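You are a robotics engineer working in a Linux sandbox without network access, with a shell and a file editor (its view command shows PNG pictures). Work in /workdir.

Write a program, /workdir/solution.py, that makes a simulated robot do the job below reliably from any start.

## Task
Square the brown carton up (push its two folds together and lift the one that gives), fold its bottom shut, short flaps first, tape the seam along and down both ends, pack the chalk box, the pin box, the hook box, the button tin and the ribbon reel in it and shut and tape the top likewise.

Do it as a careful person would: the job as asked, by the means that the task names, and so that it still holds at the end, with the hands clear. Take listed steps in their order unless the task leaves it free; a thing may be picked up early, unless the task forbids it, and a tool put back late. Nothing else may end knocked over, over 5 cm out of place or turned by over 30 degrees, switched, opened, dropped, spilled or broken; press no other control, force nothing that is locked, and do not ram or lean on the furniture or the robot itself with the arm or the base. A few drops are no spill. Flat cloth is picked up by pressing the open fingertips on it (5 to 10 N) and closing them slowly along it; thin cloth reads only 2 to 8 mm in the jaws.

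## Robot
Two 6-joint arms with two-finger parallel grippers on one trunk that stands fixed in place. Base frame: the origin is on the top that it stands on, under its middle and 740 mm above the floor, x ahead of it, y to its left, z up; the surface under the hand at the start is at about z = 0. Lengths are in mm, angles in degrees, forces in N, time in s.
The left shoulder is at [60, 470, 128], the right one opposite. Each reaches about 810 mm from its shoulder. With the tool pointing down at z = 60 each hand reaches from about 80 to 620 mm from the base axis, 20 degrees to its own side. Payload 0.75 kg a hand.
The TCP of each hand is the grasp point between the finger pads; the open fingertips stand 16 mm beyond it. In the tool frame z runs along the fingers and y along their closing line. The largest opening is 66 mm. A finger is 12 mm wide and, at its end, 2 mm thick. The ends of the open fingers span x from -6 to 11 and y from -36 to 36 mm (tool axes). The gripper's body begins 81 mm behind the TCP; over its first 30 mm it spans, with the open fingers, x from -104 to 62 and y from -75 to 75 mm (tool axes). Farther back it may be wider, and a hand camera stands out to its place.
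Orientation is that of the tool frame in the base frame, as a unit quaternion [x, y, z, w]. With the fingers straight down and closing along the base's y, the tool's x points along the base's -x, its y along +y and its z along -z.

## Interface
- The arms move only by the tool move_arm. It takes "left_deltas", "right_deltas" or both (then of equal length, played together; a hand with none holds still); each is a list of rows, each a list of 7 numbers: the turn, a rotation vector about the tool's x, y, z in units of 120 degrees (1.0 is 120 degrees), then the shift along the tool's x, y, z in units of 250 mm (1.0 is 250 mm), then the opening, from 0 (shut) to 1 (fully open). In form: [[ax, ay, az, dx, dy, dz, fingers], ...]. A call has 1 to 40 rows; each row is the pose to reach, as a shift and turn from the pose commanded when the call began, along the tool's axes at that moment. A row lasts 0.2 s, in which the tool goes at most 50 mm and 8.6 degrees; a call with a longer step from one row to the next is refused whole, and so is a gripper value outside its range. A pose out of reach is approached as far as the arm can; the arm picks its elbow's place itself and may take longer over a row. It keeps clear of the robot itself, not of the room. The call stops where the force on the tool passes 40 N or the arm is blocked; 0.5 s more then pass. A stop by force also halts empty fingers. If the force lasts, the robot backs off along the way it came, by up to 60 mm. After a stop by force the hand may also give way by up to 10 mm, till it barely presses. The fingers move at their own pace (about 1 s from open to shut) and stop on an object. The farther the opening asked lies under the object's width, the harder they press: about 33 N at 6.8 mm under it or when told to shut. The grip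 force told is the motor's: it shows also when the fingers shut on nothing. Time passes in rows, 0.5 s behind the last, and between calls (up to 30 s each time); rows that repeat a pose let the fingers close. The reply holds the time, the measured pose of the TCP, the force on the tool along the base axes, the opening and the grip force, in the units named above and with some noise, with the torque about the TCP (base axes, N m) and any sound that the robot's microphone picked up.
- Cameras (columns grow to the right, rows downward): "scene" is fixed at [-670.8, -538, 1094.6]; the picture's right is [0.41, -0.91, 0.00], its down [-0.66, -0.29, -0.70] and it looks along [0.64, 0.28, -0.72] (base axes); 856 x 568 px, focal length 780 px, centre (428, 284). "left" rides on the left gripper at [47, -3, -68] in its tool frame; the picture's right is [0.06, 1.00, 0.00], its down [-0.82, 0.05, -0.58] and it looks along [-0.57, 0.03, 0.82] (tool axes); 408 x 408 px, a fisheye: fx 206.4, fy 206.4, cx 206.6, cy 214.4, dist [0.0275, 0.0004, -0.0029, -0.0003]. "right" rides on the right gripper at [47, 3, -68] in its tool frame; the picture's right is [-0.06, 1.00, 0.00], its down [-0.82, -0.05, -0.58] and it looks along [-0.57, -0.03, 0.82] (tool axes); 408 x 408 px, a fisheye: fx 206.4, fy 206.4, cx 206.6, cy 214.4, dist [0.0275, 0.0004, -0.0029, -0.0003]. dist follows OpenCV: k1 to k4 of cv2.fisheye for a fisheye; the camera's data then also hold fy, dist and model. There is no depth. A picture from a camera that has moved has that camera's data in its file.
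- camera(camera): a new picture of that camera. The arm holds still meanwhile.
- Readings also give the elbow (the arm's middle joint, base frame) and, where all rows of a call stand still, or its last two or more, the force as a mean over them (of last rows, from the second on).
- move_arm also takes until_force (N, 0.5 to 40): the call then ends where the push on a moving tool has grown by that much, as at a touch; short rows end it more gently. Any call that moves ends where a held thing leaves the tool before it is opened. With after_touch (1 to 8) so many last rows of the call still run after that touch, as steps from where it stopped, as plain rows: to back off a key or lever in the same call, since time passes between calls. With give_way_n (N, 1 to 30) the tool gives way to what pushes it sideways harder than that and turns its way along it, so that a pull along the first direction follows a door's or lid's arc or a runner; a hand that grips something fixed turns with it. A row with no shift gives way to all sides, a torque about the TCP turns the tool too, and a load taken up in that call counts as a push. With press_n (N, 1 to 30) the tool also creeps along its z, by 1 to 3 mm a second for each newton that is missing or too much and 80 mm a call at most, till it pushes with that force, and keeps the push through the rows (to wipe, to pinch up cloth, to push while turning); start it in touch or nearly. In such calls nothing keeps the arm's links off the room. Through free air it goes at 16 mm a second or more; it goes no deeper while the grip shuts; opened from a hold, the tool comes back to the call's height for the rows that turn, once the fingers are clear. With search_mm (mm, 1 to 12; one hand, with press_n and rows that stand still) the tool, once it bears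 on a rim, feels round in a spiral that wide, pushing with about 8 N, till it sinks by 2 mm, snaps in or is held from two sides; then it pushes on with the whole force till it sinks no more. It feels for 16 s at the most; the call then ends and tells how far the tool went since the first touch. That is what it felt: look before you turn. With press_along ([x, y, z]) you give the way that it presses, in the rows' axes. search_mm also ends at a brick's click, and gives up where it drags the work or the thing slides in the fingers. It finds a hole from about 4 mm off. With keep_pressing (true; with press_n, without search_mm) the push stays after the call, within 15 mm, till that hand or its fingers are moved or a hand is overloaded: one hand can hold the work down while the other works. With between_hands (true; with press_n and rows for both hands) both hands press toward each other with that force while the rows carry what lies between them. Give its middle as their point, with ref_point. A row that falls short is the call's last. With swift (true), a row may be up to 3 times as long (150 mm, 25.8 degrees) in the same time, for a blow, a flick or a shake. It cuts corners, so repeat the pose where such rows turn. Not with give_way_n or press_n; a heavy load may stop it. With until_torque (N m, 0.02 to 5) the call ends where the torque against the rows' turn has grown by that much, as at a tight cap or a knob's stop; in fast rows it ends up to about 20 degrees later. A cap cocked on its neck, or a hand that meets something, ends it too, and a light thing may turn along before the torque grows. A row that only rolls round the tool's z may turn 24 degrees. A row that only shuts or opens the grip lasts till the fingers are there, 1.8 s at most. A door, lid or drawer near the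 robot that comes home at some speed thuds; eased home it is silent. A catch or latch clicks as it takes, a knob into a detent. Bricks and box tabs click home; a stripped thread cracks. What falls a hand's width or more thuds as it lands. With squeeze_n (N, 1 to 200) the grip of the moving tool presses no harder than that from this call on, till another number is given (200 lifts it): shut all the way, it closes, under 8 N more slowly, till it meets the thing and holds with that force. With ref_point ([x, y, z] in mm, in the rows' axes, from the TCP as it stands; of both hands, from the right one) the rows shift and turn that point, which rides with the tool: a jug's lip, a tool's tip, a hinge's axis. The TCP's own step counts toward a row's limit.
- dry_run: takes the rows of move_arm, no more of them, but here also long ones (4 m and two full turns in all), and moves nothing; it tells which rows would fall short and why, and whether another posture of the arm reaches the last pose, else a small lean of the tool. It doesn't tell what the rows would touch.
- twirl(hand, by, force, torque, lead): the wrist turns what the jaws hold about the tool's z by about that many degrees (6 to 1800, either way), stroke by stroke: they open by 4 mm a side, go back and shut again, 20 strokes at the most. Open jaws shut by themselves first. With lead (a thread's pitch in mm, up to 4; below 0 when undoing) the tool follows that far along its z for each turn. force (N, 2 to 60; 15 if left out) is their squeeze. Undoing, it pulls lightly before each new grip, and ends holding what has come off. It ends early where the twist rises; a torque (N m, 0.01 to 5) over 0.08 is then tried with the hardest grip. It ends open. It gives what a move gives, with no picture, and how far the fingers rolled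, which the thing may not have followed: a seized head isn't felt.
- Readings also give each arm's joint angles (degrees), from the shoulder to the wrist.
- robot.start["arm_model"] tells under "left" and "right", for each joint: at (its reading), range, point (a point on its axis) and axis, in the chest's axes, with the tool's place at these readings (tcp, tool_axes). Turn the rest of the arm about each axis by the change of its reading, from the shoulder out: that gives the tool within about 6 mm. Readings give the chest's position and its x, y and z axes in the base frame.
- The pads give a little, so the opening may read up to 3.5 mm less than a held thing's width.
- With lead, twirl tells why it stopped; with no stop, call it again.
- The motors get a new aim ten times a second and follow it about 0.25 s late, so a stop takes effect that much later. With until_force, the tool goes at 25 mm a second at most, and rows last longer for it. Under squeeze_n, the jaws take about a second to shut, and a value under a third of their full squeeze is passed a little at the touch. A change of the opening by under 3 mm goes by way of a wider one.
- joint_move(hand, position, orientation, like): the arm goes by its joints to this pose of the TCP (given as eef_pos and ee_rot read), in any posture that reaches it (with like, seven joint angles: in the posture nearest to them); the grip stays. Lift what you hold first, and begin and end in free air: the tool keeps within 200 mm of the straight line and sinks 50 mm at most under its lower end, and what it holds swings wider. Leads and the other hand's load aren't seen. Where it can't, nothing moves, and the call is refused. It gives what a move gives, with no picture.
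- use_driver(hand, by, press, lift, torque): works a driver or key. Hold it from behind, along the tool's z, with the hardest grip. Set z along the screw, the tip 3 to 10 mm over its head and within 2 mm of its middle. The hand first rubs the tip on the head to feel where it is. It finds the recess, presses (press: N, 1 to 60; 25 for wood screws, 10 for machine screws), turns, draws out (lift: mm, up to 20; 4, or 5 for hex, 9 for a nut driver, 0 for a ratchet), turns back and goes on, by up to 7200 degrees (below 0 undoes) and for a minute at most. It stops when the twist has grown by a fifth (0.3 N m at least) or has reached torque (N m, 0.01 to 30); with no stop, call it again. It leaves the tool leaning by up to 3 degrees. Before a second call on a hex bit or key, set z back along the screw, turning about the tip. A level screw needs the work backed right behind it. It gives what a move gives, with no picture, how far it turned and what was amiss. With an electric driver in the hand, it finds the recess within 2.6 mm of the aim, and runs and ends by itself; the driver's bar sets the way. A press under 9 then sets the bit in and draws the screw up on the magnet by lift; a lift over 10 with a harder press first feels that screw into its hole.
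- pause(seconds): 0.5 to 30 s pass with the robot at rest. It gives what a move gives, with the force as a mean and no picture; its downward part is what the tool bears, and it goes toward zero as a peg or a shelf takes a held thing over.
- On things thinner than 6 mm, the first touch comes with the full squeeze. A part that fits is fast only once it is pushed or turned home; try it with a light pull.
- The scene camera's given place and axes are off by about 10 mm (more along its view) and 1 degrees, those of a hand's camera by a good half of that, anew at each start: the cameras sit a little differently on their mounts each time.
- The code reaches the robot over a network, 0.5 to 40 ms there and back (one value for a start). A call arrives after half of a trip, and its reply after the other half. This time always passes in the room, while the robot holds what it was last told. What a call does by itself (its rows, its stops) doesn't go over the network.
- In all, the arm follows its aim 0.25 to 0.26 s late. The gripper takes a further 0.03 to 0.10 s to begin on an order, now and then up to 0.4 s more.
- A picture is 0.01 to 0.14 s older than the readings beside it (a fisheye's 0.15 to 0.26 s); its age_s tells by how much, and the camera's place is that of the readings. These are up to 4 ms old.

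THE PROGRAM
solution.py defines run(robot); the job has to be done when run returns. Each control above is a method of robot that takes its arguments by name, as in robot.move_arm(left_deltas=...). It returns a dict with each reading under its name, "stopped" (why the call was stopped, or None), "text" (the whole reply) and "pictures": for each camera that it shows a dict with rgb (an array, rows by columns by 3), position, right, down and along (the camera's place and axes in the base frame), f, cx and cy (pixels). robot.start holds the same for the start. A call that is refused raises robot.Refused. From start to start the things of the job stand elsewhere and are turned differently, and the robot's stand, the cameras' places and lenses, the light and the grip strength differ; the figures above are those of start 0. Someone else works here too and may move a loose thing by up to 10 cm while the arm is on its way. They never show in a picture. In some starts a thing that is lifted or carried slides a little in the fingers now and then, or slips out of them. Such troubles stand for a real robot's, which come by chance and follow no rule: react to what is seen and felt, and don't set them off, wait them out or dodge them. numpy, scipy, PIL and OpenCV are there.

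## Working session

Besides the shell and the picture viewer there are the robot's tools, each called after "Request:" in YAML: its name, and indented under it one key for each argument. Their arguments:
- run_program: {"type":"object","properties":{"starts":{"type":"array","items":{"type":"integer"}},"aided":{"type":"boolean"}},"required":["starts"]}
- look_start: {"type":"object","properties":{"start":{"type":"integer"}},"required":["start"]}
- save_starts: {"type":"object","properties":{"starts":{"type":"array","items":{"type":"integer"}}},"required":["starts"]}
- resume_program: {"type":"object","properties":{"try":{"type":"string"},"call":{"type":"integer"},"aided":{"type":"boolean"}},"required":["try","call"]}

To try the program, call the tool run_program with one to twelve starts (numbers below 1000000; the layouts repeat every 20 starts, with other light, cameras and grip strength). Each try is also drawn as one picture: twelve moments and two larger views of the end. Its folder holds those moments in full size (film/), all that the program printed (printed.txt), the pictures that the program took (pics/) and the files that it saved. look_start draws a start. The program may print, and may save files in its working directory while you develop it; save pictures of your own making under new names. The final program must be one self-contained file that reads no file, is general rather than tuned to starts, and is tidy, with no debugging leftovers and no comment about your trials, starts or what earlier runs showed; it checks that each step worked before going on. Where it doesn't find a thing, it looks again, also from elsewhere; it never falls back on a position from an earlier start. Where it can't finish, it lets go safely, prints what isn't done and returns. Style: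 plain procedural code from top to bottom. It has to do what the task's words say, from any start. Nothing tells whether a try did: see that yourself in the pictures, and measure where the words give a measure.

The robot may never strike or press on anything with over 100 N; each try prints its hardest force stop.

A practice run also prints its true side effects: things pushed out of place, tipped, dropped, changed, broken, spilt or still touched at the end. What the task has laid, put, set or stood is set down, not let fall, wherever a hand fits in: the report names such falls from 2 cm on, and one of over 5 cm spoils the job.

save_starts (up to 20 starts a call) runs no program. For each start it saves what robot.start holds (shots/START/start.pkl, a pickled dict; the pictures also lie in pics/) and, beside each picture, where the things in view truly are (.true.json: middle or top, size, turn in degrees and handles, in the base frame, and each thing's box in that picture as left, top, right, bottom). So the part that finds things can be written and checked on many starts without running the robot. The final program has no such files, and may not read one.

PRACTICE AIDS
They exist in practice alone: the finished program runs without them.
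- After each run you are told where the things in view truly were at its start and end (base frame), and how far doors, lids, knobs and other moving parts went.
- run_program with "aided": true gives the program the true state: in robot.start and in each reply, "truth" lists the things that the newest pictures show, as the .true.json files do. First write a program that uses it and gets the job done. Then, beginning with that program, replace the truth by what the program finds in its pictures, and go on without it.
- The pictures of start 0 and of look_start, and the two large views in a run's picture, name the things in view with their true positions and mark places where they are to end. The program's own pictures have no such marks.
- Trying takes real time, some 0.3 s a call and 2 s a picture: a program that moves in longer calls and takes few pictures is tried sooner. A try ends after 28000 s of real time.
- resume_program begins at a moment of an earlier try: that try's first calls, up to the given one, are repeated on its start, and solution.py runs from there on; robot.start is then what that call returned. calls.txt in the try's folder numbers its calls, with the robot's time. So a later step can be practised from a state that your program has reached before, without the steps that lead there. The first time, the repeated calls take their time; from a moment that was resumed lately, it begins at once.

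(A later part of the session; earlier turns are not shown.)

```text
truly, at the start (base frame, mm): chalk box middle [166.0, 21.0, 26.0], turned 76.0 degrees; brown carton inside top [149.0, -316.0, 79.0], turned -82.0 degrees; pin box middle [294.0, 182.0, 23.0], turned 84.0 degrees; hook box middle [277.0, 83.0, 25.0], turned 80.0 degrees; button tin middle [198.0, 204.0, 26.0], turned 80.0 degrees; ribbon reel middle [181.0, 114.0, 26.0], turned 70.0 degrees; carton leaflet middle [481.0, -365.0, 133.0], turned -86.0 degrees; brown carton back top flap middle [293.0, -446.0, 11.0], turned to 0.0 degrees (shut 90.0, open 0.0); brown carton front top flap middle [271.0, -298.0, 2.0], turned to 0.0 degrees (shut 90.0, open 0.0); brown carton back wall middle [210.0, -458.0, 11.0], turned to 178.0 degrees (shut 90.0, open 0.0); brown carton left top flap middle [262.0, -264.0, 8.0], turned to 0.0 degrees (shut 90.0, open 0.0); purple shorts middle [465.0, 284.0, 22.0]; brown carton left wall middle [183.0, -275.0, 8.0], turned to 2.0 degrees (shut 90.0, open 0.0); brown carton back bottom flap middle [127.0, -471.0, 11.0], turned to 0.0 degrees (shut 90.0, open 0.0); brown carton front bottom flap middle [105.0, -322.0, 2.0], turned to 0.0 degrees (shut 90.0, open 0.0); brown carton left bottom flap middle [104.0, -287.0, 8.0], turned to 0.0 degrees (shut 90.0, open 0.0)
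truly, at the end (base frame, mm): brown carton middle [173.0, -168.0, 47.0], turned -5.0 degrees; brown carton back top flap middle [158.0, -282.0, 93.0], turned to 90.1 degrees (shut 90.0, open 0.0); brown carton left top flap middle [91.0, -240.0, 89.0], turned to 90.8 degrees (shut 90.0, open 0.0); brown carton right top flap middle [238.0, -248.0, 88.0], turned to 91.5 degrees (shut 90.0, open 0.0); trimmings board middle [229.0, 105.0, 6.0], turned 81.0 degrees; brown carton back wall middle [155.0, -320.0, 47.0], turned to 88.0 degrees (shut 90.0, open 0.0); brown carton front top flap middle [170.0, -206.0, 93.0], turned to 90.3 degrees (shut 90.0, open 0.0); brown carton left wall middle [53.0, -235.0, 47.0], turned to 92.0 degrees (shut 90.0, open 0.0); purple shorts middle [465.0, 284.0, 22.0]; brown carton right wall middle [276.0, -253.0, 47.0], turned to 92.0 degrees (shut 90.0, open 0.0); carton leaflet middle [481.0, -365.0, 133.0], turned -86.0 degrees; red tape gun middle [172.0, -681.0, 29.0], turned -18.0 degrees
truly, parts that move: brown carton back top flap turns from 90 (shut) to 0 (open) degrees: 0 at the start, -107 to 90.4 on the way, 90.1 at the end; brown carton front top flap turns from 90 (shut) to 0 (open) degrees: 0 at the start, -101.6 to 90.4 on the way, 90.3 at the end; brown carton back wall turns from 90 (shut) to 0 (open) degrees: 178 at the start, 45 to 178 on the way, 88 at the end; brown carton left top flap turns from 90 (shut) to 0 (open) degrees: 0 at the start, 0 to 150.5 on the way, 90.8 at the end; brown carton left wall turns from 90 (shut) to 0 (open) degrees: 2 at the start, 2 to 135 on the way, 92 at the end; brown carton back bottom flap turns from 90 (shut) to 0 (open) degrees: 0 at the start, -57.3 to 90.4 on the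 way, 90 at the end; brown carton front bottom flap turns from 90 (shut) to 0 (open) degrees: 0 at the start, -65.5 to 90.4 on the way, 90 at the end; brown carton left bottom flap turns from 90 (shut) to 0 (open) degrees: 0 at the start, 0 to 151.6 on the way, 89.7 at the end

start 145: the program ran to its end; ended at 1516 s after 796 calls; force stops 0; side effects: none; picture: runs/070_start145/film.png
truly, at the start (base frame, mm): chalk box middle [364.0, -40.0, 26.0], turned 179.0 degrees; brown carton inside top [83.0, -274.0, 79.0], turned -66.0 degrees; pin box middle [180.0, 50.0, 23.0], turned -174.0 degrees; hook box middle [280.0, 54.0, 25.0], turned -178.0 degrees; button tin middle [178.0, -48.0, 26.0], turned -178.0 degrees; ribbon reel middle [270.0, -46.0, 26.0], turned 172.0 degrees; carton leaflet middle [475.0, -335.0, 133.0], turned -94.0 degrees; brown carton back top flap middle [257.0, -361.0, 11.0], turned to 0.0 degrees (shut 90.0, open 0.0); purple shorts middle [465.0, 284.0, 22.0]; brown carton back wall middle [180.0, -395.0, 11.0], turned to 178.0 degrees (shut 90.0, open 0.0); brown carton back bottom flap middle [104.0, -429.0, 11.0], turned to 0.0 degrees (shut 90.0, open 0.0); brown carton front top flap middle [196.0, -224.0, 2.0], turned to 0.0 degrees (shut 90.0, open 0.0); brown carton left top flap middle [178.0, -194.0, 8.0], turned to 0.0 degrees (shut 90.0, open 0.0); red tape gun middle [170.0, -683.0, 29.0], turned -18.0 degrees; brown carton left wall middle [105.0, -226.0, 8.0], turned to 2.0 degrees (shut 90.0, open 0.0); brown carton front bottom flap middle [43.0, -292.0, 2.0], turned to 0.0 degrees (shut 90.0, open 0.0)
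truly, at the end (base frame, mm): brown carton middle [174.0, -170.0, 47.0], turned -5.0 degrees; brown carton back top flap middle [162.0, -285.0, 93.0], turned to 90.2 degrees (shut 90.0, open 0.0); brown carton left top flap middle [93.0, -240.0, 88.0], turned to 91.4 degrees (shut 90.0, open 0.0); brown carton right top flap middle [240.0, -252.0, 88.0], turned to 92.0 degrees (shut 90.0, open 0.0); brown carton back wall middle [159.0, -323.0, 47.0], turned to 89.4 degrees (shut 90.0, open 0.0); trimmings board middle [268.0, 4.0, 6.0], turned 173.0 degrees; brown carton front top flap middle [171.0, -208.0, 93.0], turned to 90.4 degrees (shut 90.0, open 0.0); brown carton left wall middle [55.0, -237.0, 47.0], turned to 90.6 degrees (shut 90.0, open 0.0); purple shorts middle [465.0, 284.0, 22.0]; carton leaflet middle [475.0, -335.0, 133.0], turned -94.0 degrees; green t-shirt middle [633.0, 4.0, 29.0]; red tape gun middle [179.0, -688.0, 29.0], turned -19.0 degrees
truly, parts that move: brown carton back top flap turns from 90 (shut) to 0 (open) degrees: 0 at the start, -102.6 to 90.5 on the way, 90.2 at the end; brown carton back wall turns from 90 (shut) to 0 (open) degrees: 178 at the start, 45 to 178 on the way, 89.4 at the end; brown carton back bottom flap turns from 90 (shut) to 0 (open) degrees: 0 at the start, -69.3 to 90.5 on the way, 90 at the end; brown carton front top flap turns from 90 (shut) to 0 (open) degrees: 0 at the start, -104 to 90.5 on the way, 90.4 at the end; brown carton left top flap turns from 90 (shut) to 0 (open) degrees: 0 at the start, 0 to 150.3 on the way, 91.4 at the end; brown carton left wall turns from 90 (shut) to 0 (open) degrees: 2 at the start, 2 to 135 on the way, 90.6 at the end; brown carton front bottom flap turns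 from 90 (shut) to 0 (open) degrees: 0 at the start, -70 to 90.5 on the way, 90 at the end; brown carton left bottom flap turns from 90 (shut) to 0 (open) degrees: 0 at the start, -3.8 to 148.8 on the way, 89.7 at the end

start 147: the program ran to its end; ended at 1415 s after 832 calls; force stops 0; side effects: none; picture: runs/070_start147/film.png
truly, at the start (base frame, mm): chalk box middle [256.0, 164.0, 26.0], turned -105.0 degrees; brown carton inside top [31.0, -212.0, 79.0], turned -111.0 degrees; pin box middle [125.0, 6.0, 23.0], turned -98.0 degrees; hook box middle [144.0, 104.0, 25.0], turned -102.0 degrees; button tin middle [220.0, -18.0, 26.0], turned -101.0 degrees; ribbon reel middle [240.0, 72.0, 26.0], turned -111.0 degrees; carton leaflet middle [402.0, -312.0, 133.0], turned -85.0 degrees; purple shorts middle [414.0, 334.0, 22.0]; brown carton back top flap middle [94.0, -395.0, 11.0], turned to 0.0 degrees (shut 90.0, open 0.0); brown carton front top flap middle [147.0, -255.0, 2.0], turned to 0.0 degrees (shut 90.0, open 0.0); brown carton left top flap middle [156.0, -221.0, 8.0], turned to 0.0 degrees (shut 90.0, open 0.0); brown carton back wall middle [16.0, -366.0, 11.0], turned to 178.0 degrees (shut 90.0, open 0.0); brown carton left wall middle [81.0, -193.0, 8.0], turned to 2.0 degrees (shut 90.0, open 0.0); red tape gun middle [93.0, -637.0, 29.0], turned 3.0 degrees; brown carton back bottom flap middle [-63.0, -336.0, 11.0], turned to 0.0 degrees (shut 90.0, open 0.0); brown carton front bottom flap middle [-10.0, -196.0, 2.0], turned to 0.0 degrees (shut 90.0, open 0.0)
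truly, at the end (base frame, mm): brown carton middle [174.0, -169.0, 47.0], turned -4.0 degrees; brown carton back top flap middle [161.0, -284.0, 93.0], turned to 90.1 degrees (shut 90.0, open 0.0); trimmings board middle [191.0, 88.0, 6.0], turned -100.0 degrees; brown carton left top flap middle [92.0, -241.0, 89.0], turned to 90.9 degrees (shut 90.0, open 0.0); brown carton right top flap middle [240.0, -250.0, 89.0], turned to 90.9 degrees (shut 90.0, open 0.0); brown carton back wall middle [158.0, -322.0, 47.0], turned to 88.2 degrees (shut 90.0, open 0.0); brown carton front top flap middle [171.0, -207.0, 93.0], turned to 90.3 degrees (shut 90.0, open 0.0); brown carton left wall middle [54.0, -237.0, 47.0], turned to 91.8 degrees (shut 90.0, open 0.0); brown carton right wall middle [278.0, -254.0, 47.0], turned to 91.8 degrees (shut 90.0, open 0.0); purple shorts middle [414.0, 334.0, 22.0]; carton leaflet middle [408.0, -313.0, 133.0], turned -86.0 degrees; red tape gun middle [98.0, -637.0, 29.0], turned 3.0 degrees; green t-shirt middle [583.0, 54.0, 29.0]; thread stand base middle [475.0, -295.0, 638.0], turned -90.0 degrees
truly, parts that move: brown carton back top flap turns from 90 (shut) to 0 (open) degrees: 0 at the start, -107.1 to 90.4 on the way, 90.1 at the end; brown carton front top flap turns from 90 (shut) to 0 (open) degrees: 0 at the start, -106.7 to 90.4 on the way, 90.3 at the end; brown carton left top flap turns from 90 (shut) to 0 (open) degrees: 0 at the start, 0 to 150.3 on the way, 90.9 at the end; brown carton back wall turns from 90 (shut) to 0 (open) degrees: 178 at the start, 45 to 178 on the way, 88.2 at the end; brown carton left wall turns from 90 (shut) to 0 (open) degrees: 2 at the start, 2 to 135 on the way, 91.8 at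 the end; brown carton back bottom flap turns from 90 (shut) to 0 (open) degrees: 0 at the start, -71.5 to 90.4 on the way, 90 at the end; brown carton front bottom flap turns from 90 (shut) to 0 (open) degrees: 0 at the start, -65.6 to 90.4 on the way, 90 at the end; brown carton left bottom flap turns from 90 (shut) to 0 (open) degrees: 0 at the start, 0 to 149 on the way, 89.7 at the end

start 148: the program ran to its end; ended at 2003 s after 1090 calls; force stops 0; side effects: none; picture: runs/070_start148/film.png
truly, at the start (base frame, mm): chalk box middle [219.0, 229.0, 26.0], turned -90.0 degrees; brown carton inside top [83.0, -236.0, 79.0], turned -78.0 degrees; pin box middle [134.0, 42.0, 23.0], turned -83.0 degrees; hook box middle [127.0, 142.0, 25.0], turned -87.0 degrees; button tin middle [232.0, 43.0, 26.0], turned -86.0 degrees; ribbon reel middle [228.0, 135.0, 26.0], turned -96.0 degrees; carton leaflet middle [477.0, -279.0, 133.0], turned -109.0 degrees; trimmings board middle [178.0, 134.0, 6.0], turned -86.0 degrees; brown carton back top flap middle [234.0, -358.0, 11.0], turned to 0.0 degrees (shut 90.0, open 0.0); brown carton left top flap middle [193.0, -177.0, 8.0], turned to 0.0 degrees (shut 90.0, open 0.0); brown carton front top flap middle [204.0, -211.0, 2.0], turned to 0.0 degrees (shut 90.0, open 0.0); green t-shirt middle [633.0, 54.0, 29.0]; brown carton back wall middle [152.0, -375.0, 11.0], turned to 178.0 degrees (shut 90.0, open 0.0); purple shorts middle [464.0, 334.0, 22.0]; brown carton left wall middle [115.0, -194.0, 8.0], turned to 2.0 degrees (shut 90.0, open 0.0); thread stand base middle [525.0, -295.0, 638.0], turned -90.0 degrees
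truly, at the end (base frame, mm): brown carton middle [163.0, -171.0, 47.0], turned -6.0 degrees; brown carton back top flap middle [149.0, -286.0, 93.0], turned to 90.2 degrees (shut 90.0, open 0.0); brown carton right top flap middle [227.0, -255.0, 89.0], turned to 90.9 degrees (shut 90.0, open 0.0); brown carton left top flap middle [81.0, -239.0, 89.0], turned to 90.9 degrees (shut 90.0, open 0.0); trimmings board middle [177.0, 137.0, 6.0], turned -85.0 degrees; brown carton back wall middle [145.0, -324.0, 47.0], turned to 89.9 degrees (shut 90.0, open 0.0); brown carton front top flap middle [159.0, -209.0, 93.0], turned to 90.3 degrees (shut 90.0, open 0.0); brown carton left wall middle [43.0, -235.0, 47.0], turned to 90.1 degrees (shut 90.0, open 0.0); purple shorts middle [464.0, 334.0, 22.0]; red tape gun middle [146.0, -633.0, 29.0], turned 7.0 degrees; carton leaflet middle [477.0, -279.0, 133.0], turned -109.0 degrees
truly, parts that move: brown carton back top flap turns from 90 (shut) to 0 (open) degrees: 0 at the start, -103.4 to 90.6 on the way, 90.2 at the end; brown carton left top flap turns from 90 (shut) to 0 (open) degrees: 0 at the start, 0 to 149.9 on the way, 90.9 at the end; brown carton front top flap turns from 90 (shut) to 0 (open) degrees: 0 at the start, -107.1 to 90.7 on the way, 90.3 at the end; brown carton back wall turns from 90 (shut) to 0 (open) degrees: 178 at the start, 45 to 178 on the way, 89.9 at the end; brown carton left wall turns from 90 (shut) to 0 (open) degrees: 2 at the start, 2 to 135 on the way, 90.1 at the end; brown carton left bottom flap turns from 90 (shut) to 0 (open) degrees: 0 at the start, -5.8 to 149.6 on the way, 89.7 at the end; brown carton front bottom flap turns from 90 (shut) to 0 (open) degrees: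 0 at the start, -67.3 to 90.5 on the way, 90 at the end; brown carton back bottom flap turns from 90 (shut) to 0 (open) degrees: 0 at the start, -61.7 to 90.4 on the way, 89.9 at the end

start 151: the program ran to its end; ended at 789 s after 475 calls; force stops 0; side effects: pk goods was pushed out of place; picture: runs/070_start151/film.png
truly, at the start (base frame, mm): brown carton middle [138.0, -253.0, 2.0], turned -92.0 degrees; chalk box middle [188.0, 60.0, 26.0], turned 87.0 degrees; brown carton inside top [99.0, -251.0, 79.0], turned -92.0 degrees; pin box middle [282.0, 242.0, 23.0], turned 95.0 degrees; hook box middle [284.0, 142.0, 25.0], turned 91.0 degrees; button tin middle [184.0, 246.0, 26.0], turned 91.0 degrees; ribbon reel middle [184.0, 154.0, 26.0], turned 81.0 degrees; carton leaflet middle [470.0, -345.0, 133.0], turned -90.0 degrees; trimmings board middle [234.0, 153.0, 6.0], turned 91.0 degrees; brown carton left top flap middle [220.0, -221.0, 8.0], turned to 0.0 degrees (shut 90.0, open 0.0); brown carton front top flap middle [222.0, -256.0, 2.0], turned to 0.0 degrees (shut 90.0, open 0.0); purple shorts middle [464.0, 284.0, 22.0]; brown carton back top flap middle [216.0, -406.0, 11.0], turned to 0.0 degrees (shut 90.0, open 0.0); brown carton left wall middle [140.0, -217.0, 8.0], turned to 2.0 degrees (shut 90.0, open 0.0); green t-shirt middle [633.0, 4.0, 29.0]; brown carton back wall middle [132.0, -402.0, 11.0], turned to 178.0 degrees (shut 90.0, open 0.0)
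truly, at the end (base frame, mm): brown carton middle [186.0, 79.0, 122.0], turned -165.0 degrees; chalk box middle [163.0, 181.0, 26.0], turned 89.0 degrees; brown carton inside top [206.0, 5.0, 161.0], turned -165.0 degrees; pin box middle [254.0, 365.0, 23.0], turned 96.0 degrees; hook box middle [258.0, 264.0, 25.0], turned 92.0 degrees; button tin middle [156.0, 367.0, 26.0], turned 92.0 degrees; ribbon reel middle [158.0, 275.0, 26.0], turned 82.0 degrees; brown carton front bottom flap middle [196.0, 43.0, 167.0], turned to 90.4 degrees (shut 90.0, open 0.0); brown carton left bottom flap middle [279.0, 23.0, 163.0], turned to 90.5 degrees (shut 90.0, open 0.0); brown carton left wall middle [316.0, 34.0, 122.0], turned to 91.3 degrees (shut 90.0, open 0.0); brown carton back bottom flap middle [219.0, -31.0, 167.0], turned to 89.8 degrees (shut 90.0, open 0.0); trimmings board middle [208.0, 275.0, 6.0], turned 92.0 degrees; brown carton right bottom flap middle [136.0, -12.0, 163.0], turned to 90.4 degrees (shut 90.0, open 0.0); brown carton front top flap middle [186.0, 79.0, 38.0], turned to 1.4 degrees (shut 90.0, open 0.0); brown carton left top flap middle [316.0, 34.0, 42.0], turned to 0.0 degrees (shut 90.0, open 0.0); brown carton back wall middle [229.0, -68.0, 122.0], turned to 88.7 degrees (shut 90.0, open 0.0)
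truly, parts that move: brown carton left top flap turns from 90 (shut) to 0 (open) degrees: 0 at the start, 0 to 0 on the way, 0 at the end; brown carton front top flap turns from 90 (shut) to 0 (open) degrees: 0 at the start, -2.7 to 4.7 on the way, 1.4 at the end; brown carton back top flap turns from 90 (shut) to 0 (open) degrees: 0 at the start, -4.6 to 2 on the way, -1 at the end; brown carton left wall turns from 90 (shut) to 0 (open) degrees: 2 at the start, 2 to 135 on the way, 91.3 at the end; brown carton back wall turns from 90 (shut) to 0 (open) degrees: 178 at the start, 45 to 178 on the way, 88.7 at the end; brown carton left bottom flap turns from 90 (shut) to 0 (open) degrees: 0 at the start, 0 to 149.3 on the way, 90.5 at the end; brown carton front bottom flap turns from 90 (shut) to 0 (open) degrees: 0 at the start, -67.1 to 90.4 on the way, 90.4 at the end; brown carton back bottom flap turns from 90 (shut) to 0 (open) degrees: 0 at the start, -67.7 to 90.4 on the way, 89.8 at the end

start 154: the program ran to its end; ended at 1273 s after 644 calls; force stops 0; side effects: pk goods was pushed out of place; picture: runs/070_start154/film.png
truly, at the start (base frame, mm): brown carton middle [150.0, -281.0, 2.0], turned -82.0 degrees; chalk box middle [163.0, 37.0, 26.0], turned 12.0 degrees; brown carton inside top [111.0, -287.0, 79.0], turned -82.0 degrees; pin box middle [362.0, -9.0, 23.0], turned 19.0 degrees; hook box middle [266.0, -36.0, 25.0], turned 15.0 degrees; button tin middle [342.0, 87.0, 26.0], turned 16.0 degrees; ribbon reel middle [252.0, 64.0, 26.0], turned 6.0 degrees; purple shorts middle [465.0, 284.0, 22.0]; carton leaflet middle [457.0, -360.0, 133.0], turned -95.0 degrees; brown carton back top flap middle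 [254.0, -418.0, 11.0], turned to 0.0 degrees (shut 90.0, open 0.0); brown carton back wall middle [171.0, -430.0, 11.0], turned to 178.0 degrees (shut 90.0, open 0.0); brown carton front top flap middle [233.0, -269.0, 2.0], turned to 0.0 degrees (shut 90.0, open 0.0); brown carton back bottom flap middle [88.0, -441.0, 11.0], turned to 0.0 degrees (shut 90.0, open 0.0); red tape gun middle [160.0, -650.0, 29.0], turned -2.0 degrees; brown carton left top flap middle [225.0, -235.0, 8.0], turned to 0.0 degrees (shut 90.0, open 0.0); brown carton left wall middle [146.0, -246.0, 8.0], turned to 2.0 degrees (shut 90.0, open 0.0)
truly, at the end (base frame, mm): brown carton middle [194.0, 59.0, 122.0], turned -163.0 degrees; chalk box middle [32.0, 301.0, 26.0], turned 5.0 degrees; brown carton inside top [216.0, -14.0, 161.0], turned -163.0 degrees; pin box middle [225.0, 230.0, 23.0], turned 12.0 degrees; hook box middle [126.0, 216.0, 25.0], turned 8.0 degrees; button tin middle [217.0, 328.0, 26.0], turned 8.0 degrees; ribbon reel middle [125.0, 317.0, 26.0], turned -2.0 degrees; brown carton front bottom flap middle [205.0, 23.0, 167.0], turned to 90.5 degrees (shut 90.0, open 0.0); brown carton right bottom flap middle [145.0, -36.0, 162.0], turned to 92.5 degrees (shut 90.0, open 0.0); brown carton left bottom flap middle [286.0, 7.0, 162.0], turned to 92.5 degrees (shut 90.0, open 0.0); brown carton right wall middle [108.0, -47.0, 122.0], turned to 89.8 degrees (shut 90.0, open 0.0); brown carton back bottom flap middle [227.0, -51.0, 167.0], turned to 90.0 degrees (shut 90.0, open 0.0); brown carton left wall middle [323.0, 18.0, 122.0], turned to 89.8 degrees (shut 90.0, open 0.0); brown carton back wall middle [238.0, -88.0, 122.0], turned to 90.2 degrees (shut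 90.0, open 0.0); brown carton front top flap middle [194.0, 59.0, 38.0], turned to -0.2 degrees (shut 90.0, open 0.0); brown carton right top flap middle [108.0, -46.0, 42.0], turned to 0.0 degrees (shut 90.0, open 0.0)
truly, parts that move: brown carton back top flap turns from 90 (shut) to 0 (open) degrees: 0 at the start, -1.8 to 4.3 on the way, 0.8 at the end; brown carton back wall turns from 90 (shut) to 0 (open) degrees: 178 at the start, 45 to 178 on the way, 90.2 at the end; brown carton front top flap turns from 90 (shut) to 0 (open) degrees: 0 at the start, -3.5 to 2.7 on the way, -0.2 at the end; brown carton back bottom flap turns from 90 (shut) to 0 (open) degrees: 0 at the start, -66.2 to 90.8 on the way, 90 at the end; brown carton left top flap turns from 90 (shut) to 0 (open) degrees: 0 at the start, 0 to 0 on the way, 0 at the end; brown carton left wall turns from 90 (shut) to 0 (open) degrees: 2 at the start, 2 to 135 on the way, 89.8 at the end; brown carton left bottom flap turns from 90 (shut) to 0 (open) degrees: 0 at the start, -2.5 to 150.3 on the way, 92.5 at the end; brown carton front bottom flap turns from 90 (shut) to 0 (open) degrees: 0 at the start, -70.6 to 90.8 on the way, 90.5 at the end

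start 156: the program ran to its end; ended at 1484 s after 783 calls; force stops 0; side effects: none; picture: runs/070_start156/film.png
truly, at the start (base frame, mm): chalk box middle [324.0, 156.0, 26.0], turned -86.0 degrees; brown carton inside top [224.0, -319.0, 79.0], turned -138.0 degrees; pin box middle [250.0, -36.0, 23.0], turned -79.0 degrees; hook box middle [237.0, 63.0, 25.0], turned -83.0 degrees; button tin middle [348.0, -29.0, 26.0], turned -82.0 degrees; ribbon reel middle [338.0, 63.0, 26.0], turned -92.0 degrees; brown carton left top flap middle [330.0, -384.0, 8.0], turned to 0.0 degrees (shut 90.0, open 0.0); brown carton left wall middle [277.0, -325.0, 8.0], turned to 2.0 degrees (shut 90.0, open 0.0); brown carton front top flap middle [307.0, -411.0, 2.0], turned to 0.0 degrees (shut 90.0, open 0.0); carton leaflet middle [506.0, -325.0, 133.0], turned -89.0 degrees; brown carton left bottom flap middle [223.0, -266.0, 8.0], turned to 0.0 degrees (shut 90.0, open 0.0); brown carton front bottom flap middle [195.0, -286.0, 2.0], turned to 0.0 degrees (shut 90.0, open 0.0); purple shorts middle [465.0, 284.0, 22.0]; brown carton back top flap middle [195.0, -511.0, 11.0], turned to 0.0 degrees (shut 90.0, open 0.0); brown carton back wall middle [139.0, -449.0, 11.0], turned to 178.0 degrees (shut 90.0, open 0.0); brown carton back bottom flap middle [83.0, -386.0, 11.0], turned to 0.0 degrees (shut 90.0, open 0.0)
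truly, at the end (base frame, mm): brown carton middle [171.0, -170.0, 47.0], turned -4.0 degrees; brown carton back top flap middle [159.0, -284.0, 93.0], turned to 90.2 degrees (shut 90.0, open 0.0); trimmings board middle [287.0, 67.0, 6.0], turned -86.0 degrees; brown carton left top flap middle [90.0, -241.0, 89.0], turned to 90.9 degrees (shut 90.0, open 0.0); brown carton right top flap middle [237.0, -251.0, 88.0], turned to 91.4 degrees (shut 90.0, open 0.0); brown carton back wall middle [156.0, -323.0, 47.0], turned to 88.8 degrees (shut 90.0, open 0.0); brown carton front top flap middle [168.0, -208.0, 93.0], turned to 90.4 degrees (shut 90.0, open 0.0); purple shorts middle [465.0, 284.0, 22.0]; brown carton left wall middle [52.0, -237.0, 47.0], turned to 91.2 degrees (shut 90.0, open 0.0); brown carton right wall middle [275.0, -255.0, 47.0], turned to 91.2 degrees (shut 90.0, open 0.0); green t-shirt middle [633.0, 4.0, 29.0]; carton leaflet middle [506.0, -325.0, 133.0], turned -89.0 degrees; red tape gun middle [183.0, -682.0, 29.0], turned -8.0 degrees
truly, parts that move: brown carton left top flap turns from 90 (shut) to 0 (open) degrees: 0 at the start, 0 to 149.9 on the way, 90.9 at the end; brown carton left wall turns from 90 (shut) to 0 (open) degrees: 2 at the start, 2 to 135 on the way, 91.2 at the end; brown carton front top flap turns from 90 (shut) to 0 (open) degrees: 0 at the start, -103 to 90.4 on the way, 90.4 at the end; brown carton left bottom flap turns from 90 (shut) to 0 (open) degrees: 0 at the start, -5.5 to 149.6 on the way, 89.7 at the end; brown carton front bottom flap turns from 90 (shut) to 0 (open) degrees: 0 at the start, -64.7 to 90.4 on the way, 90 at the end; brown carton back top flap turns from 90 (shut) to 0 (open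) degrees: 0 at the start, -102.7 to 90.4 on the way, 90.2 at the end; brown carton back wall turns from 90 (shut) to 0 (open) degrees: 178 at the start, 45 to 178 on the way, 88.8 at the end; brown carton back bottom flap turns from 90 (shut) to 0 (open) degrees: 0 at the start, -65.4 to 90.4 on the way, 90 at the end

start 157: the program ran to its end; ended at 1634 s after 934 calls; force stops 1, the hardest at 42 N; side effects: none; picture: runs/070_start157/film.png
truly, at the start (base frame, mm): chalk box middle [397.0, -25.0, 26.0], turned -174.0 degrees; brown carton inside top [90.0, -268.0, 79.0], turned -71.0 degrees; pin box middle [203.0, 40.0, 23.0], turned -167.0 degrees; hook box middle [301.0, 57.0, 25.0], turned -171.0 degrees; button tin middle [214.0, -57.0, 26.0], turned -170.0 degrees; ribbon reel middle [305.0, -43.0, 26.0], turned 180.0 degrees; carton leaflet middle [498.0, -362.0, 133.0], turned -87.0 degrees; brown carton back top flap middle [255.0, -371.0, 11.0], turned to 0.0 degrees (shut 90.0, open 0.0); brown carton back wall middle [175.0, -398.0, 11.0], turned to 178.0 degrees (shut 90.0, open 0.0); purple shorts middle [464.0, 284.0, 22.0]; brown carton front top flap middle [207.0, -229.0, 2.0], turned to 0.0 degrees (shut 90.0, open 0.0); brown carton left top flap middle [192.0, -197.0, 8.0], turned to 0.0 degrees (shut 90.0, open 0.0); brown carton left wall middle [116.0, -222.0, 8.0], turned to 2.0 degrees (shut 90.0, open 0.0); brown carton back bottom flap middle [96.0, -424.0, 11.0], turned to 0.0 degrees (shut 90.0, open 0.0); brown carton front bottom flap middle [48.0, -282.0, 2.0], turned to 0.0 degrees (shut 90.0, open 0.0); red tape gun middle [180.0, -632.0, 29.0], turned 7.0 degrees
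truly, at the end (base frame, mm): brown carton middle [169.0, -169.0, 47.0], turned -5.0 degrees; brown carton back top flap middle [156.0, -283.0, 93.0], turned to 90.2 degrees (shut 90.0, open 0.0); brown carton left top flap middle [87.0, -239.0, 88.0], turned to 91.8 degrees (shut 90.0, open 0.0); brown carton right top flap middle [234.0, -251.0, 87.0], turned to 92.9 degrees (shut 90.0, open 0.0); brown carton back wall middle [153.0, -321.0, 47.0], turned to 89.2 degrees (shut 90.0, open 0.0); trimmings board middle [296.0, 8.0, 6.0], turned -179.0 degrees; brown carton front top flap middle [166.0, -207.0, 93.0], turned to 90.5 degrees (shut 90.0, open 0.0); brown carton left wall middle [49.0, -235.0, 47.0], turned to 90.8 degrees (shut 90.0, open 0.0); brown carton right wall middle [272.0, -255.0, 47.0], turned to 90.8 degrees (shut 90.0, open 0.0); purple shorts middle [464.0, 284.0, 22.0]; green t-shirt middle [633.0, 4.0, 29.0]; red tape gun middle [187.0, -635.0, 29.0], turned 6.0 degrees; carton leaflet middle [498.0, -362.0, 133.0], turned -87.0 degrees
truly, parts that move: brown carton back top flap turns from 90 (shut) to 0 (open) degrees: 0 at the start, -104.9 to 90.5 on the way, 90.2 at the end; brown carton back wall turns from 90 (shut) to 0 (open) degrees: 178 at the start, 45 to 178 on the way, 89.2 at the end; brown carton front top flap turns from 90 (shut) to 0 (open) degrees: 0 at the start, -105.4 to 90.6 on the way, 90.5 at the end; brown carton left top flap turns from 90 (shut) to 0 (open) degrees: 0 at the start, 0 to 150.6 on the way, 91.8 at the end; brown carton left wall turns from 90 (shut) to 0 (open) degrees: 2 at the start, 2 to 135 on the way, 90.8 at the end; brown carton back bottom flap turns from 90 (shut) to 0 (open)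 degrees: 0 at the start, -66.8 to 90.6 on the way, 90 at the end; brown carton front bottom flap turns from 90 (shut) to 0 (open) degrees: 0 at the start, -64.8 to 90.7 on the way, 90 at the end; brown carton left bottom flap turns from 90 (shut) to 0 (open) degrees: 0 at the start, 0 to 150.4 on the way, 89.7 at the end

start 158: the program ran to its end; ended at 1490 s after 877 calls; force stops 0; side effects: pk goods was pushed out of place; picture: runs/070_start158/film.png
truly, at the start (base frame, mm): brown carton middle [186.0, -181.0, 2.0], turned -107.0 degrees; chalk box middle [356.0, 7.0, 26.0], turned 175.0 degrees; brown carton inside top [148.0, -169.0, 79.0], turned -107.0 degrees; pin box middle [178.0, 110.0, 23.0], turned -178.0 degrees; hook box middle [278.0, 107.0, 25.0], turned 178.0 degrees; button tin middle [170.0, 12.0, 26.0], turned 178.0 degrees; ribbon reel middle [262.0, 7.0, 26.0], turned 168.0 degrees; trimmings board middle [265.0, 57.0, 6.0], turned 178.0 degrees; carton leaflet middle [502.0, -334.0, 133.0], turned -93.0 degrees; purple shorts middle [464.0, 284.0, 22.0]; brown carton back top flap middle [223.0, -349.0, 11.0], turned to 0.0 degrees (shut 90.0, open 0.0); brown carton left top flap middle [273.0, -170.0, 8.0], turned to 0.0 degrees (shut 90.0, open 0.0); brown carton left wall middle [196.0, -147.0, 8.0], turned to 2.0 degrees (shut 90.0, open 0.0); brown carton front top flap middle [266.0, -205.0, 2.0], turned to 0.0 degrees (shut 90.0, open 0.0); green t-shirt middle [633.0, 4.0, 29.0]; brown carton left bottom flap middle [120.0, -124.0, 8.0], turned to 0.0 degrees (shut 90.0, open 0.0)
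truly, at the end (base frame, mm): brown carton middle [193.0, 55.0, 47.0], turned 12.0 degrees; brown carton front top flap middle [201.0, 18.0, 93.0], turned to 90.4 degrees (shut 90.0, open 0.0); brown carton right top flap middle [278.0, -4.0, 88.0], turned to 91.4 degrees (shut 90.0, open 0.0); trimmings board middle [145.0, 212.0, 6.0], turned 173.0 degrees; brown carton right wall middle [316.0, 2.0, 47.0], turned to 91.9 degrees (shut 90.0, open 0.0); brown carton back top flap middle [211.0, -59.0, 93.0], turned to 89.8 degrees (shut 90.0, open 0.0); purple shorts middle [464.0, 284.0, 22.0]; brown carton left top flap middle [134.0, -36.0, 89.0], turned to 90.7 degrees (shut 90.0, open 0.0); brown carton left wall middle [97.0, -43.0, 47.0], turned to 91.9 degrees (shut 90.0, open 0.0); brown carton back wall middle [219.0, -96.0, 47.0], turned to 88.1 degrees (shut 90.0, open 0.0)
truly, parts that move: brown carton back top flap turns from 90 (shut) to 0 (open) degrees: 0 at the start, -104.9 to 90.5 on the way, 89.8 at the end; brown carton left top flap turns from 90 (shut) to 0 (open) degrees: 0 at the start, 0 to 149.7 on the way, 90.7 at the end; brown carton left wall turns from 90 (shut) to 0 (open) degrees: 2 at the start, 2 to 135 on the way, 91.9 at the end; brown carton front top flap turns from 90 (shut) to 0 (open) degrees: 0 at the start, -104.4 to 90.4 on the way, 90.4 at the end; brown carton left bottom flap turns from 90 (shut) to 0 (open) degrees: 0 at the start, 0 to 151.7 on the way, 89.7 at the end; brown carton back wall turns from 90 (shut) to 0 (open) degrees: 178 at the start, 45 to 178 on the way, 88.1 at the end; brown carton front bottom flap turns from 90 (shut) to 0 (open) degrees: 0 at the start, -63.4 to 90.5 on the way, 90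 at the end; brown carton back bottom flap turns from 90 (shut) to 0 (open) degrees: 0 at the start, -60.8 to 90.4 on the way, 90 at the end
```

```bash
cd /workdir; grep -E '>> (!|PRINT|CRASH|whole)' runs/070*/log.txt | sed 's/runs.070_start//; s/.log.txt:>>//' | cut -c1-190
```

```text
140 PRINT 171 Setback: the hand has not got the flap.
140 PRINT 191 Setback: the carton is not to be seen.
140 whole True
140 !601 pick:ribbon stopped in row 7 (left hand): the held thing left the tool; the commanded pose is now the measured one 
140 PRINT 601 Setback: stopped in row 7 (left hand): the held thing left the tool; the commanded pose is now the measured one.
140 !608 withdraw/put_back stopped in row 9 (left hand): the force on the tool passed its limit at 49 N (the readings are from after the stop); the commanded pose is now the measured one 
140 whole True
140 !828 put_back stopped in row 9 (right hand): the force on the tool passed its limit at 44 N (the readings are from after the stop); the commanded pose is now the measured one 
141 PRINT 244 Setback: the hand has not got the flap.
141 PRINT 264 Setback: the carton is not to be seen.
141 whole True
141 !644 pick:ribbon stopped in row 4 (left hand): the held thing left the tool; the commanded pose is now the measured one 
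141 PRINT 644 Setback: stopped in row 4 (left hand): the held thing left the tool; the commanded pose is now the measured one.
141 !651 withdraw/put_back stopped in row 10 (left hand): the force on the tool passed its limit at 52 N (the readings are from after the stop); the commanded pose is now the measured one 
141 PRINT 690 Setback: the ribbon reel is not in the carton.
141 PRINT 721 Stopped: the ribbon reel is not to be seen. Not done: packing it, shutting and taping its top, sliding the board back to its place.
142 whole False
142 PRINT 359 Setback: the tape has not stuck all the way.
142 whole False
142 PRINT 478 Setback: the tape has not stuck all the way.
142 whole False
142 PRINT 599 Stopped: the tape has not stuck all the way. Not done: shutting and taping its bottom, packing it, shutting and taping its top, sliding the board back to its place.
144 whole True
144 whole False
144 PRINT 735 Setback: the tape has not stuck all the way.
144 whole False
144 PRINT 857 Setback: the tape has not stuck all the way.
144 whole True
145 PRINT 169 Setback: the hand has not got the flap.
145 PRINT 189 Setback: the carton is not to be seen.
145 whole True
145 whole True
147 whole True
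147 !532 pick:pin stopped in row 7 (left hand): the held thing left the tool; the commanded pose is now the measured one heard: thud
147 PRINT 532 Setback: stopped in row 7 (left hand): the held thing left the tool; the commanded pose is now the measured one.
147 !585 pick:pin stopped in row 6 (left hand): the held thing left the tool; the commanded pose is now the measured one 
147 PRINT 585 Setback: stopped in row 6 (left hand): the held thing left the tool; the commanded pose is now the measured one.
147 whole True
148 PRINT 132 Setback: the hand has not got the flap.
148 PRINT 152 Setback: the carton is not to be seen.
148 whole True
148 PRINT 359 Setback: the tape has not stuck all the way.
148 whole True
148 whole False
148 PRINT 917 Setback: the tape has not stuck all the way.
148 whole True
151 !329 tape_seam None heard: thud
151 whole True
151 !331 put_back stopped in row 1 (right hand): the held thing left the tool; the commanded pose is now the measured one 
151 PRINT 331 Setback: stopped in row 1 (right hand): the held thing left the tool; the commanded pose is now the measured one.
151 PRINT 377 Setback: the tape gun is not to be seen.
151 PRINT 390 Setback: the tape gun is not to be seen.
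151 PRINT 403 Setback: the tape gun is not to be seen.
151 PRINT 444 Setback: the tape gun is not to be seen.
151 PRINT 457 Setback: the tape gun is not to be seen.
151 PRINT 470 Stopped: the tape gun is not to be seen. Not done: shutting and taping its bottom, packing it, shutting and taping its top, sliding the board back to its place.
154 PRINT 153 Setback: the hand has not got the flap.
154 PRINT 173 Setback: the carton is not to be seen.
154 whole False
154 PRINT 390 Setback: the tape has not stuck all the way.
154 whole False
154 PRINT 513 Setback: the tape has not stuck all the way.
154 whole False
154 PRINT 639 Stopped: the tape has not stuck all the way. Not done: shutting and taping its bottom, packing it, shutting and taping its top, sliding the board back to its place.
156 PRINT 155 Setback: the hand has not got the flap.
156 PRINT 175 Setback: the carton is not to be seen.
156 whole True
156 whole True
157 !91 bring_sleeve/drag stopped in row 3 (right hand): the force on the tool passed its limit at 42 N (the readings are from after the stop); the commanded pose is now the measured one 
157 whole False
157 PRINT 350 Setback: the tape has not stuck all the way.
157 whole True
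157 PRINT 650 Setback: the ribbon reel is not in the carton.
157 !676 see_goods/see_item:ribbon None the left forearm leant on something, up to 20 N
157 !678 see_goods/see_item:ribbon None the left forearm leant on something, up to 19 N
157 PRINT 681 Setback: the ribbon reel is not to be seen.
157 whole True
158 whole True
158 whole False
158 PRINT 697 Setback: the tape has not stuck all the way.
158 !805 tape_seam stopped in row 13 (right hand): the held thing left the tool; the commanded pose is now the measured one heard: thud
158 PRINT 805 Setback: stopped in row 13 (right hand): the held thing left the tool; the commanded pose is now the measured one.
158 PRINT 846 Setback: the tape gun is not to be seen.
158 PRINT 859 Setback: the tape gun is not to be seen.
158 PRINT 872 Stopped: the tape gun is not to be seen. Not done: shutting and taping its top, sliding the board back to its place.
```

```bash
cd /workdir && export OMP_NUM_THREADS=1; cat dev/gun6.py; python3 dev/gun6.py '070*' | cut -c1-260
```

```text
"""per taping: where the sounds were heard (true roller a or z)"""
import sys,re; sys.path.insert(0,'/workdir/dev')
from v import *
for run in runs(sys.argv[1]):
    load(run); C=pickle.load(open(f'/workdir/runs/{run}/calls.pkl','rb')); last=0; out=''
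    for c in C:
        T={t['name']:t for t in c['read'].get('truth',[])}
        snd=''.join(w[0].upper() for w in re.findall(r'rip|snap',' '.join(l for l in c['read']['text'].split('\n') if 'heard' in l)))
        if 'tape_seam' not in c['label']:
            if snd: out+=f" [{c['label']} {snd}]"
            continue
        try: P,_=tcarton(T); m=cpose(T)[0][2]; a,b=P.R[:,0],P.R[:,1]; p,Xg=gun_now(T,b)
        except Exception: out+=f' ?{snd}'*bool(snd); continue
        q=P.R.T@(p-P.p)-Z*(m+LID)
        if c['n']>last+20: out+=f"\n{run[9:]}{'B' if m>90 else 'T'}@{c['n']}:"
        last=c['n']
        if snd: out+=' '+(f"{q[0]:.0f}" if q[2]>2 else f"{'f' if q[0]>0 else 'n'}{-q[2]:.0f}")+snd.replace('R','',1 if snd=='R' else 0)+(f"(b{q[1]:.0f})" if abs(q[1])>9 else '')
    print(out,end='')
print()

140B@329: f50(b-11) f33 f16 118 77 50 17 -16 -42RR -64 -76 -94 n25 n43 n50S
140T@766: f48 f52SR f46SR f29 f13 80 56 24 -8 -35RR -57 -72 -97 n23 n45 n50SR n51S
141B@402: f55 f31 f15 119 76 52 23 -8 -32 -47 -71 -91 -97 n22 n28 n44 n48S
142B@284: 92 68 35 33 7 -17 -35 -62RR -78 -107 n35 n45 n56S(b-12)
142B@407: f34 88SR 66 38 8 -17 -41RR -63 -81 -93 n24 n45 n42S
142B@527: f41 f35 84SR 54 24 -10 -27 -44 -67 -83 -96 n28 n42 n49S
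144B@284: f47(b-13) f32 f14 79 47 18 16 -14 -40 -62 -95 n20 n27 n45 n47S
144T@659: f53RSR f48SR 76SR 51 23 22 -10 -34RR -72RR -97 n21 n27 n46 n51SR n48S
144T@786: f54RSR f49SR 85SR 66 36 5 -16RR -36 -60 -77 -89 n30 n43 n50SRS
144T@905: f53RSR f44SR f29 76 77 56 22 -9 -32 -44 -74 -98 n20 n28 n45(b-11) n47SRSR(b-14) n45S(b-13)
145B@314: f43(b-13) f28 f12 76 53 22 -7 -32 -54 -73 -93RR n19 n28 n44 n47S
145T@686: f44 f42 f12 75 54 23 -7 -36RR -54 -73 -98 n22 n43 n50SR n47SRS
147B@246: f38 f23 79 57 23 -8 -36 -54 -73 -87 -98 n23(b9) n47 n44S
147T@724: f49 f31 f13 84 60 30 -3 -30 -52 -70 -85 -93 n26 n44 n50SR n48SRS
148B@287: f54 f28 f13 87 65 33 3 -23RR -43 -63 -80 n20(b-10) n28 n43(b-11) n46S(b-10)
148B@434: f52 f28 f12 85 65 35 3 -21RR -38 -62 -83 -91 n28 n45(b-11) n48S(b-11)
148T@841: f49 f41 f11 73SR 52 20 -9 -35 -50 -70 -87 -96 n19 n24 n47 n49SRS
148T@979: f45 f40 f9 75 74 51 23 -7 -36 -47 -72 -87 -98 n20 n28 n47 n49SRSRS(b-10)
151B@276: f35 87 61 31 -3 -31 -48 -66 -86 -93 n24 n44 n50S
154B@311: f33 71SR 45 15 -17 -19(b-9) -37 -75RR -103 n18 n23 n46 n49S(b-9)
154B@439: f49 80SR 52 22(b-9) 19(b-11) -10 -32 -44 -65 -85 -95 n20 n24 n43 n48S
154B@562: f49 71SR 39(b-12) 11(b-11) -21(b-10) -43 -75RR -94 n28 n42(b-10) n57S(b-13)
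156B@299: f57 f32 f16 117 78 53 22 -8 -35 -53 -72 -89 -99 n23 n42 n47S
156T@671: f45(b-10) f52SR f46SR f13 75 53 20 -9 -36RR -75RR -90 n18 n27 n44 n46SRSR n43S
157B@277: f53 f30 81SR 56 26 -5 -23 -43 -67 -85 -94 n20 n26 n44 n46S
157B@399: f57 f31 74 75 53 20 -8 -33 -50 -75RR -101 n20 n22 n43 n42S
157T@824: f45 f40 f10 73 51(b-9) 21 -6 -31 -49 -76RR -91 n25 n45 n41S
158B@245: f56 f31 f15 79 58(b-10) 28 -0 -3 -41RR -65 -87 -95 n21 n28 n43 n52S
158T@621: f47 f51SR f43SR f28 72SR(b10) 45 12 -16 -40RR -53 -73 -91 n19 n24 n43 n50SR(b-11) n47SRS(b-12)
158T@747: f46 f51SR f45SR f28 79SR 59(b-10) 56 34 1 -18 -41 -67 -82 -95 n25 n42(b-9) n52SR(b-11) n49S(b-11)
```

```bash
cd /workdir && cat dev/gun.py; cat dev/gun5.py; cat dev/ev.py; cat dev/l.sh; cat dev/v.py
```

```text
import sys; sys.path.insert(0,'/workdir/dev')
from v import *
run=sys.argv[1]; load(run); C=pickle.load(open(f'/workdir/runs/{run}/calls.pkl','rb'))
for c in C:
    if not int(sys.argv[2])<=c['n']<=int(sys.argv[3]): continue
    T={t['name']:t for t in c['read'].get('truth',[])}
    if 'red tape gun' not in T: continue
    P,_=tcarton(T); m=cpose(T)[0][2]; a,b=P.R[:,0],P.R[:,1]; p,Xg=gun_now(T,b); rig.reading=c['read']
    q=P.R.T@(p-P.p)-Z*(m+LID); ty=pose_of(RIGHT).R[:,1]
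    print(c['n'],'roller',I(q),'lean',I([np.degrees(np.arcsin(Xg@a)),np.degrees(np.arcsin(Xg@b))]),'hand lean',I([np.degrees(np.arcsin(-ty[2]))]),'w',c['read']['right_width'],'F',I(P.R.T@force_on(RIGHT)),[l for l in c['read']['text'].split('\n') if 'heard' in l])
"""per taping on the near wall: estimated z / true z, true lean"""
import sys,re; sys.path.insert(0,'/workdir/dev')
from v import *
for run in runs(sys.argv[1]):
    load(run); C=pickle.load(open(f'/workdir/runs/{run}/calls.pkl','rb')); log=open(f'/workdir/runs/{run}/log.txt').read()
    grips=[(int(m[0]),np.array([float(x) for x in m[2].split(',')])) for m in re.findall(r'>> +(\d+) grip m(\S+) val \S+ roller (\S+)',log) if float(m[1])>0.42]
    last=0; out=''; seen=set(); skip=False
    for c in C:
        T={t['name']:t for t in c['read'].get('truth',[])}
        if 'tape_seam' not in c['label'] or 'red tape gun' not in T or 'take_gun' in c['label']: continue
        try: P,_=tcarton(T); m=cpose(T)[0][2]
        except Exception: continue
        if c['n']>last+20: skip=(m>90) in seen; seen.add(m>90); out+='' if skip else f"\n{run[9:]}{'B' if m>90 else 'T'}:"
        last=c['n']
        a,b=P.R[:,0],P.R[:,1]; p,Xg=gun_now(T,b); rig.reading=c['read']; q=P.R.T@(p-P.p)-Z*(m+LID)
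        L=np.degrees(np.arcsin(Xg@a))
        if skip or not(-131<q[0]<-118 and q[2]<-15 and L>36): continue
        g=[g for g in grips if g[0]<=c['n']][-1]; r=local(pose_of(RIGHT),*g[1])[2]-(BOTTOM_UP if m>90 else UPRIGHT)-LID
        snd=''.join(w[0].upper() for w in re.findall(r'rip|snap',' '.join(l for l in c['read']['text'].split('\n') if 'heard' in l)))
        out+=f" {r:.0f}/{q[2]:.0f}L{L:.0f}{snd}"
    print(out,end='')
print()
"""end views and lid views of runs -> /tmp/s.png ; one row per taping"""
import sys; sys.path.insert(0,'/workdir/dev')
from v import *
def flat(e,origin,du,dv,nu,nv,k=1.5):
    view=V(e); G=origin+du*((np.arange(nu*k)/k)-nu/2)[None,:,None]+dv*((np.arange(nv*k)/k)-nv/2)[:,None,None]
    return sample(e['pic']['rgb'][:,:,::-1].copy(),project(view,G),0)
rows=[]
for run in runs(sys.argv[1]):
    E=load(run)
    for i,e in enumerate(E):
        if 'end_views' in e['label'] and e['cam']=='left':
            T=dict(E[i-1]['truth']); T.update(E[i-2]['truth']); T.update(e['truth']); P,_=tcarton(T); m=cpose(T)[0][2]; a,b=P.R[:,0],P.R[:,1]
            ims=[flat(e,local(P,114,0,m),b,-Z,120,110),flat(E[i-2],local(P,0,0,m+49),-a,b,240,110),flat(E[i-1],local(P,0,0,m+49),-a,b,240,110),flat(E[i+1],local(P,-114,0,m),-b,-Z,120,110)]
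            im=np.hstack(ims); cv2.putText(im,run[9:]+(' B' if m>90 else ' T'),(3,160),0,0.5,(255,255,255),1); rows.append(im)
a,b=int(sys.argv[2]),int(sys.argv[3]); print(len(rows)); sheet(rows[a:b],1)
#!/bin/bash
# l.sh run first last [width]
awk -v a=$2 -v b=$3 '($1>=a && $1<=b) || ($1==">>" && p){print} {if($1!=">>")p=($1>=a&&$1<=b)}' runs/$1/log.txt | sed 's/STOP stopped in row.*hand): the force on the tool/STOP/; s/ yaw / y/; s/\.0 / /g' | grep -v ' cam ' | cut -c1-${4:-170}
"""offline helpers for perception"""
import sys,pickle,glob,cv2,numpy as np,time,os
sys.path.insert(0,'/workdir/dev')
import chk
g=chk.load('src/p1.py','src/p2.py','src/p3.py'); globals().update(g)
w=open('/workdir/dev/w.py').read(); exec(w[w.index("MP={"):w.index("def cstate")]); exec(w[w.index("def tsleeve"):w.index("#ENDHELP")])
def load(run):
    """pictures of a run; sets rig.mount and rig.error"""
    f=f'/workdir/runs/{run}/pics.pkl'; E=pickle.load(open(f,'rb')) if os.path.exists(f) else []; f=f'/workdir/runs/{run}/rig.pkl'
    for e in E:
        if e['pic']['rgb'].ndim<3: e['pic']['rgb']=cv2.imdecode(e['pic']['rgb'],1)
    if os.path.exists(f):
        m,rig.error=pickle.load(open(f,'rb')); rig.mount={h:Pose(*v) for h,v in m.items()}
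    else:
        rig.error={h:np.zeros(12) for h in SHOULDER}; rig.mount={}
        for e in E[:2]:
            h=e['cam']; rig.reading=e['read']; t=pose_of(h); c=camera_pose(e['pic']); rig.mount[h]=Pose(t.R.T@(c.p-t.p),t.R.T@c.R)
    return E
def V(e): return corrected(view_of(e['pic'],e['cam']),rig.error[e['cam']])
def draw(e,view,faces,im=None,col=(0,255,0),k=2):
    if im is None: im=cv2.resize(e['pic']['rgb'][:,:,::-1],None,fx=k,fy=k,interpolation=cv2.INTER_CUBIC)
    if len(faces):
        p,a,vis,sil=rims_from(view.p,faces)
        for u,s in zip(project(view,p[vis]),sil[vis]): cv2.circle(im,tuple(((u+0.5)*k).astype(int)),1,col if s else (255,0,255),-1)
    return im
def sheet(ims,cols,out='/tmp/s.png',crop=None):
    if crop: ims=[i[crop[0]:crop[1],crop[2]:crop[3]] for i in ims]
    ims=ims+[ims[0]*0]*(-len(ims)%cols); cv2.imwrite(out,np.vstack([np.hstack(ims[i:i+cols]) for i in range(0,len(ims),cols)]))
def I(v): return ' '.join(f'{x:5.1f}' for x in v)
def runs(pat): return sorted(f.split('/')[-2] for f in glob.glob(f'/workdir/runs/{pat}/calls.pkl'))
```

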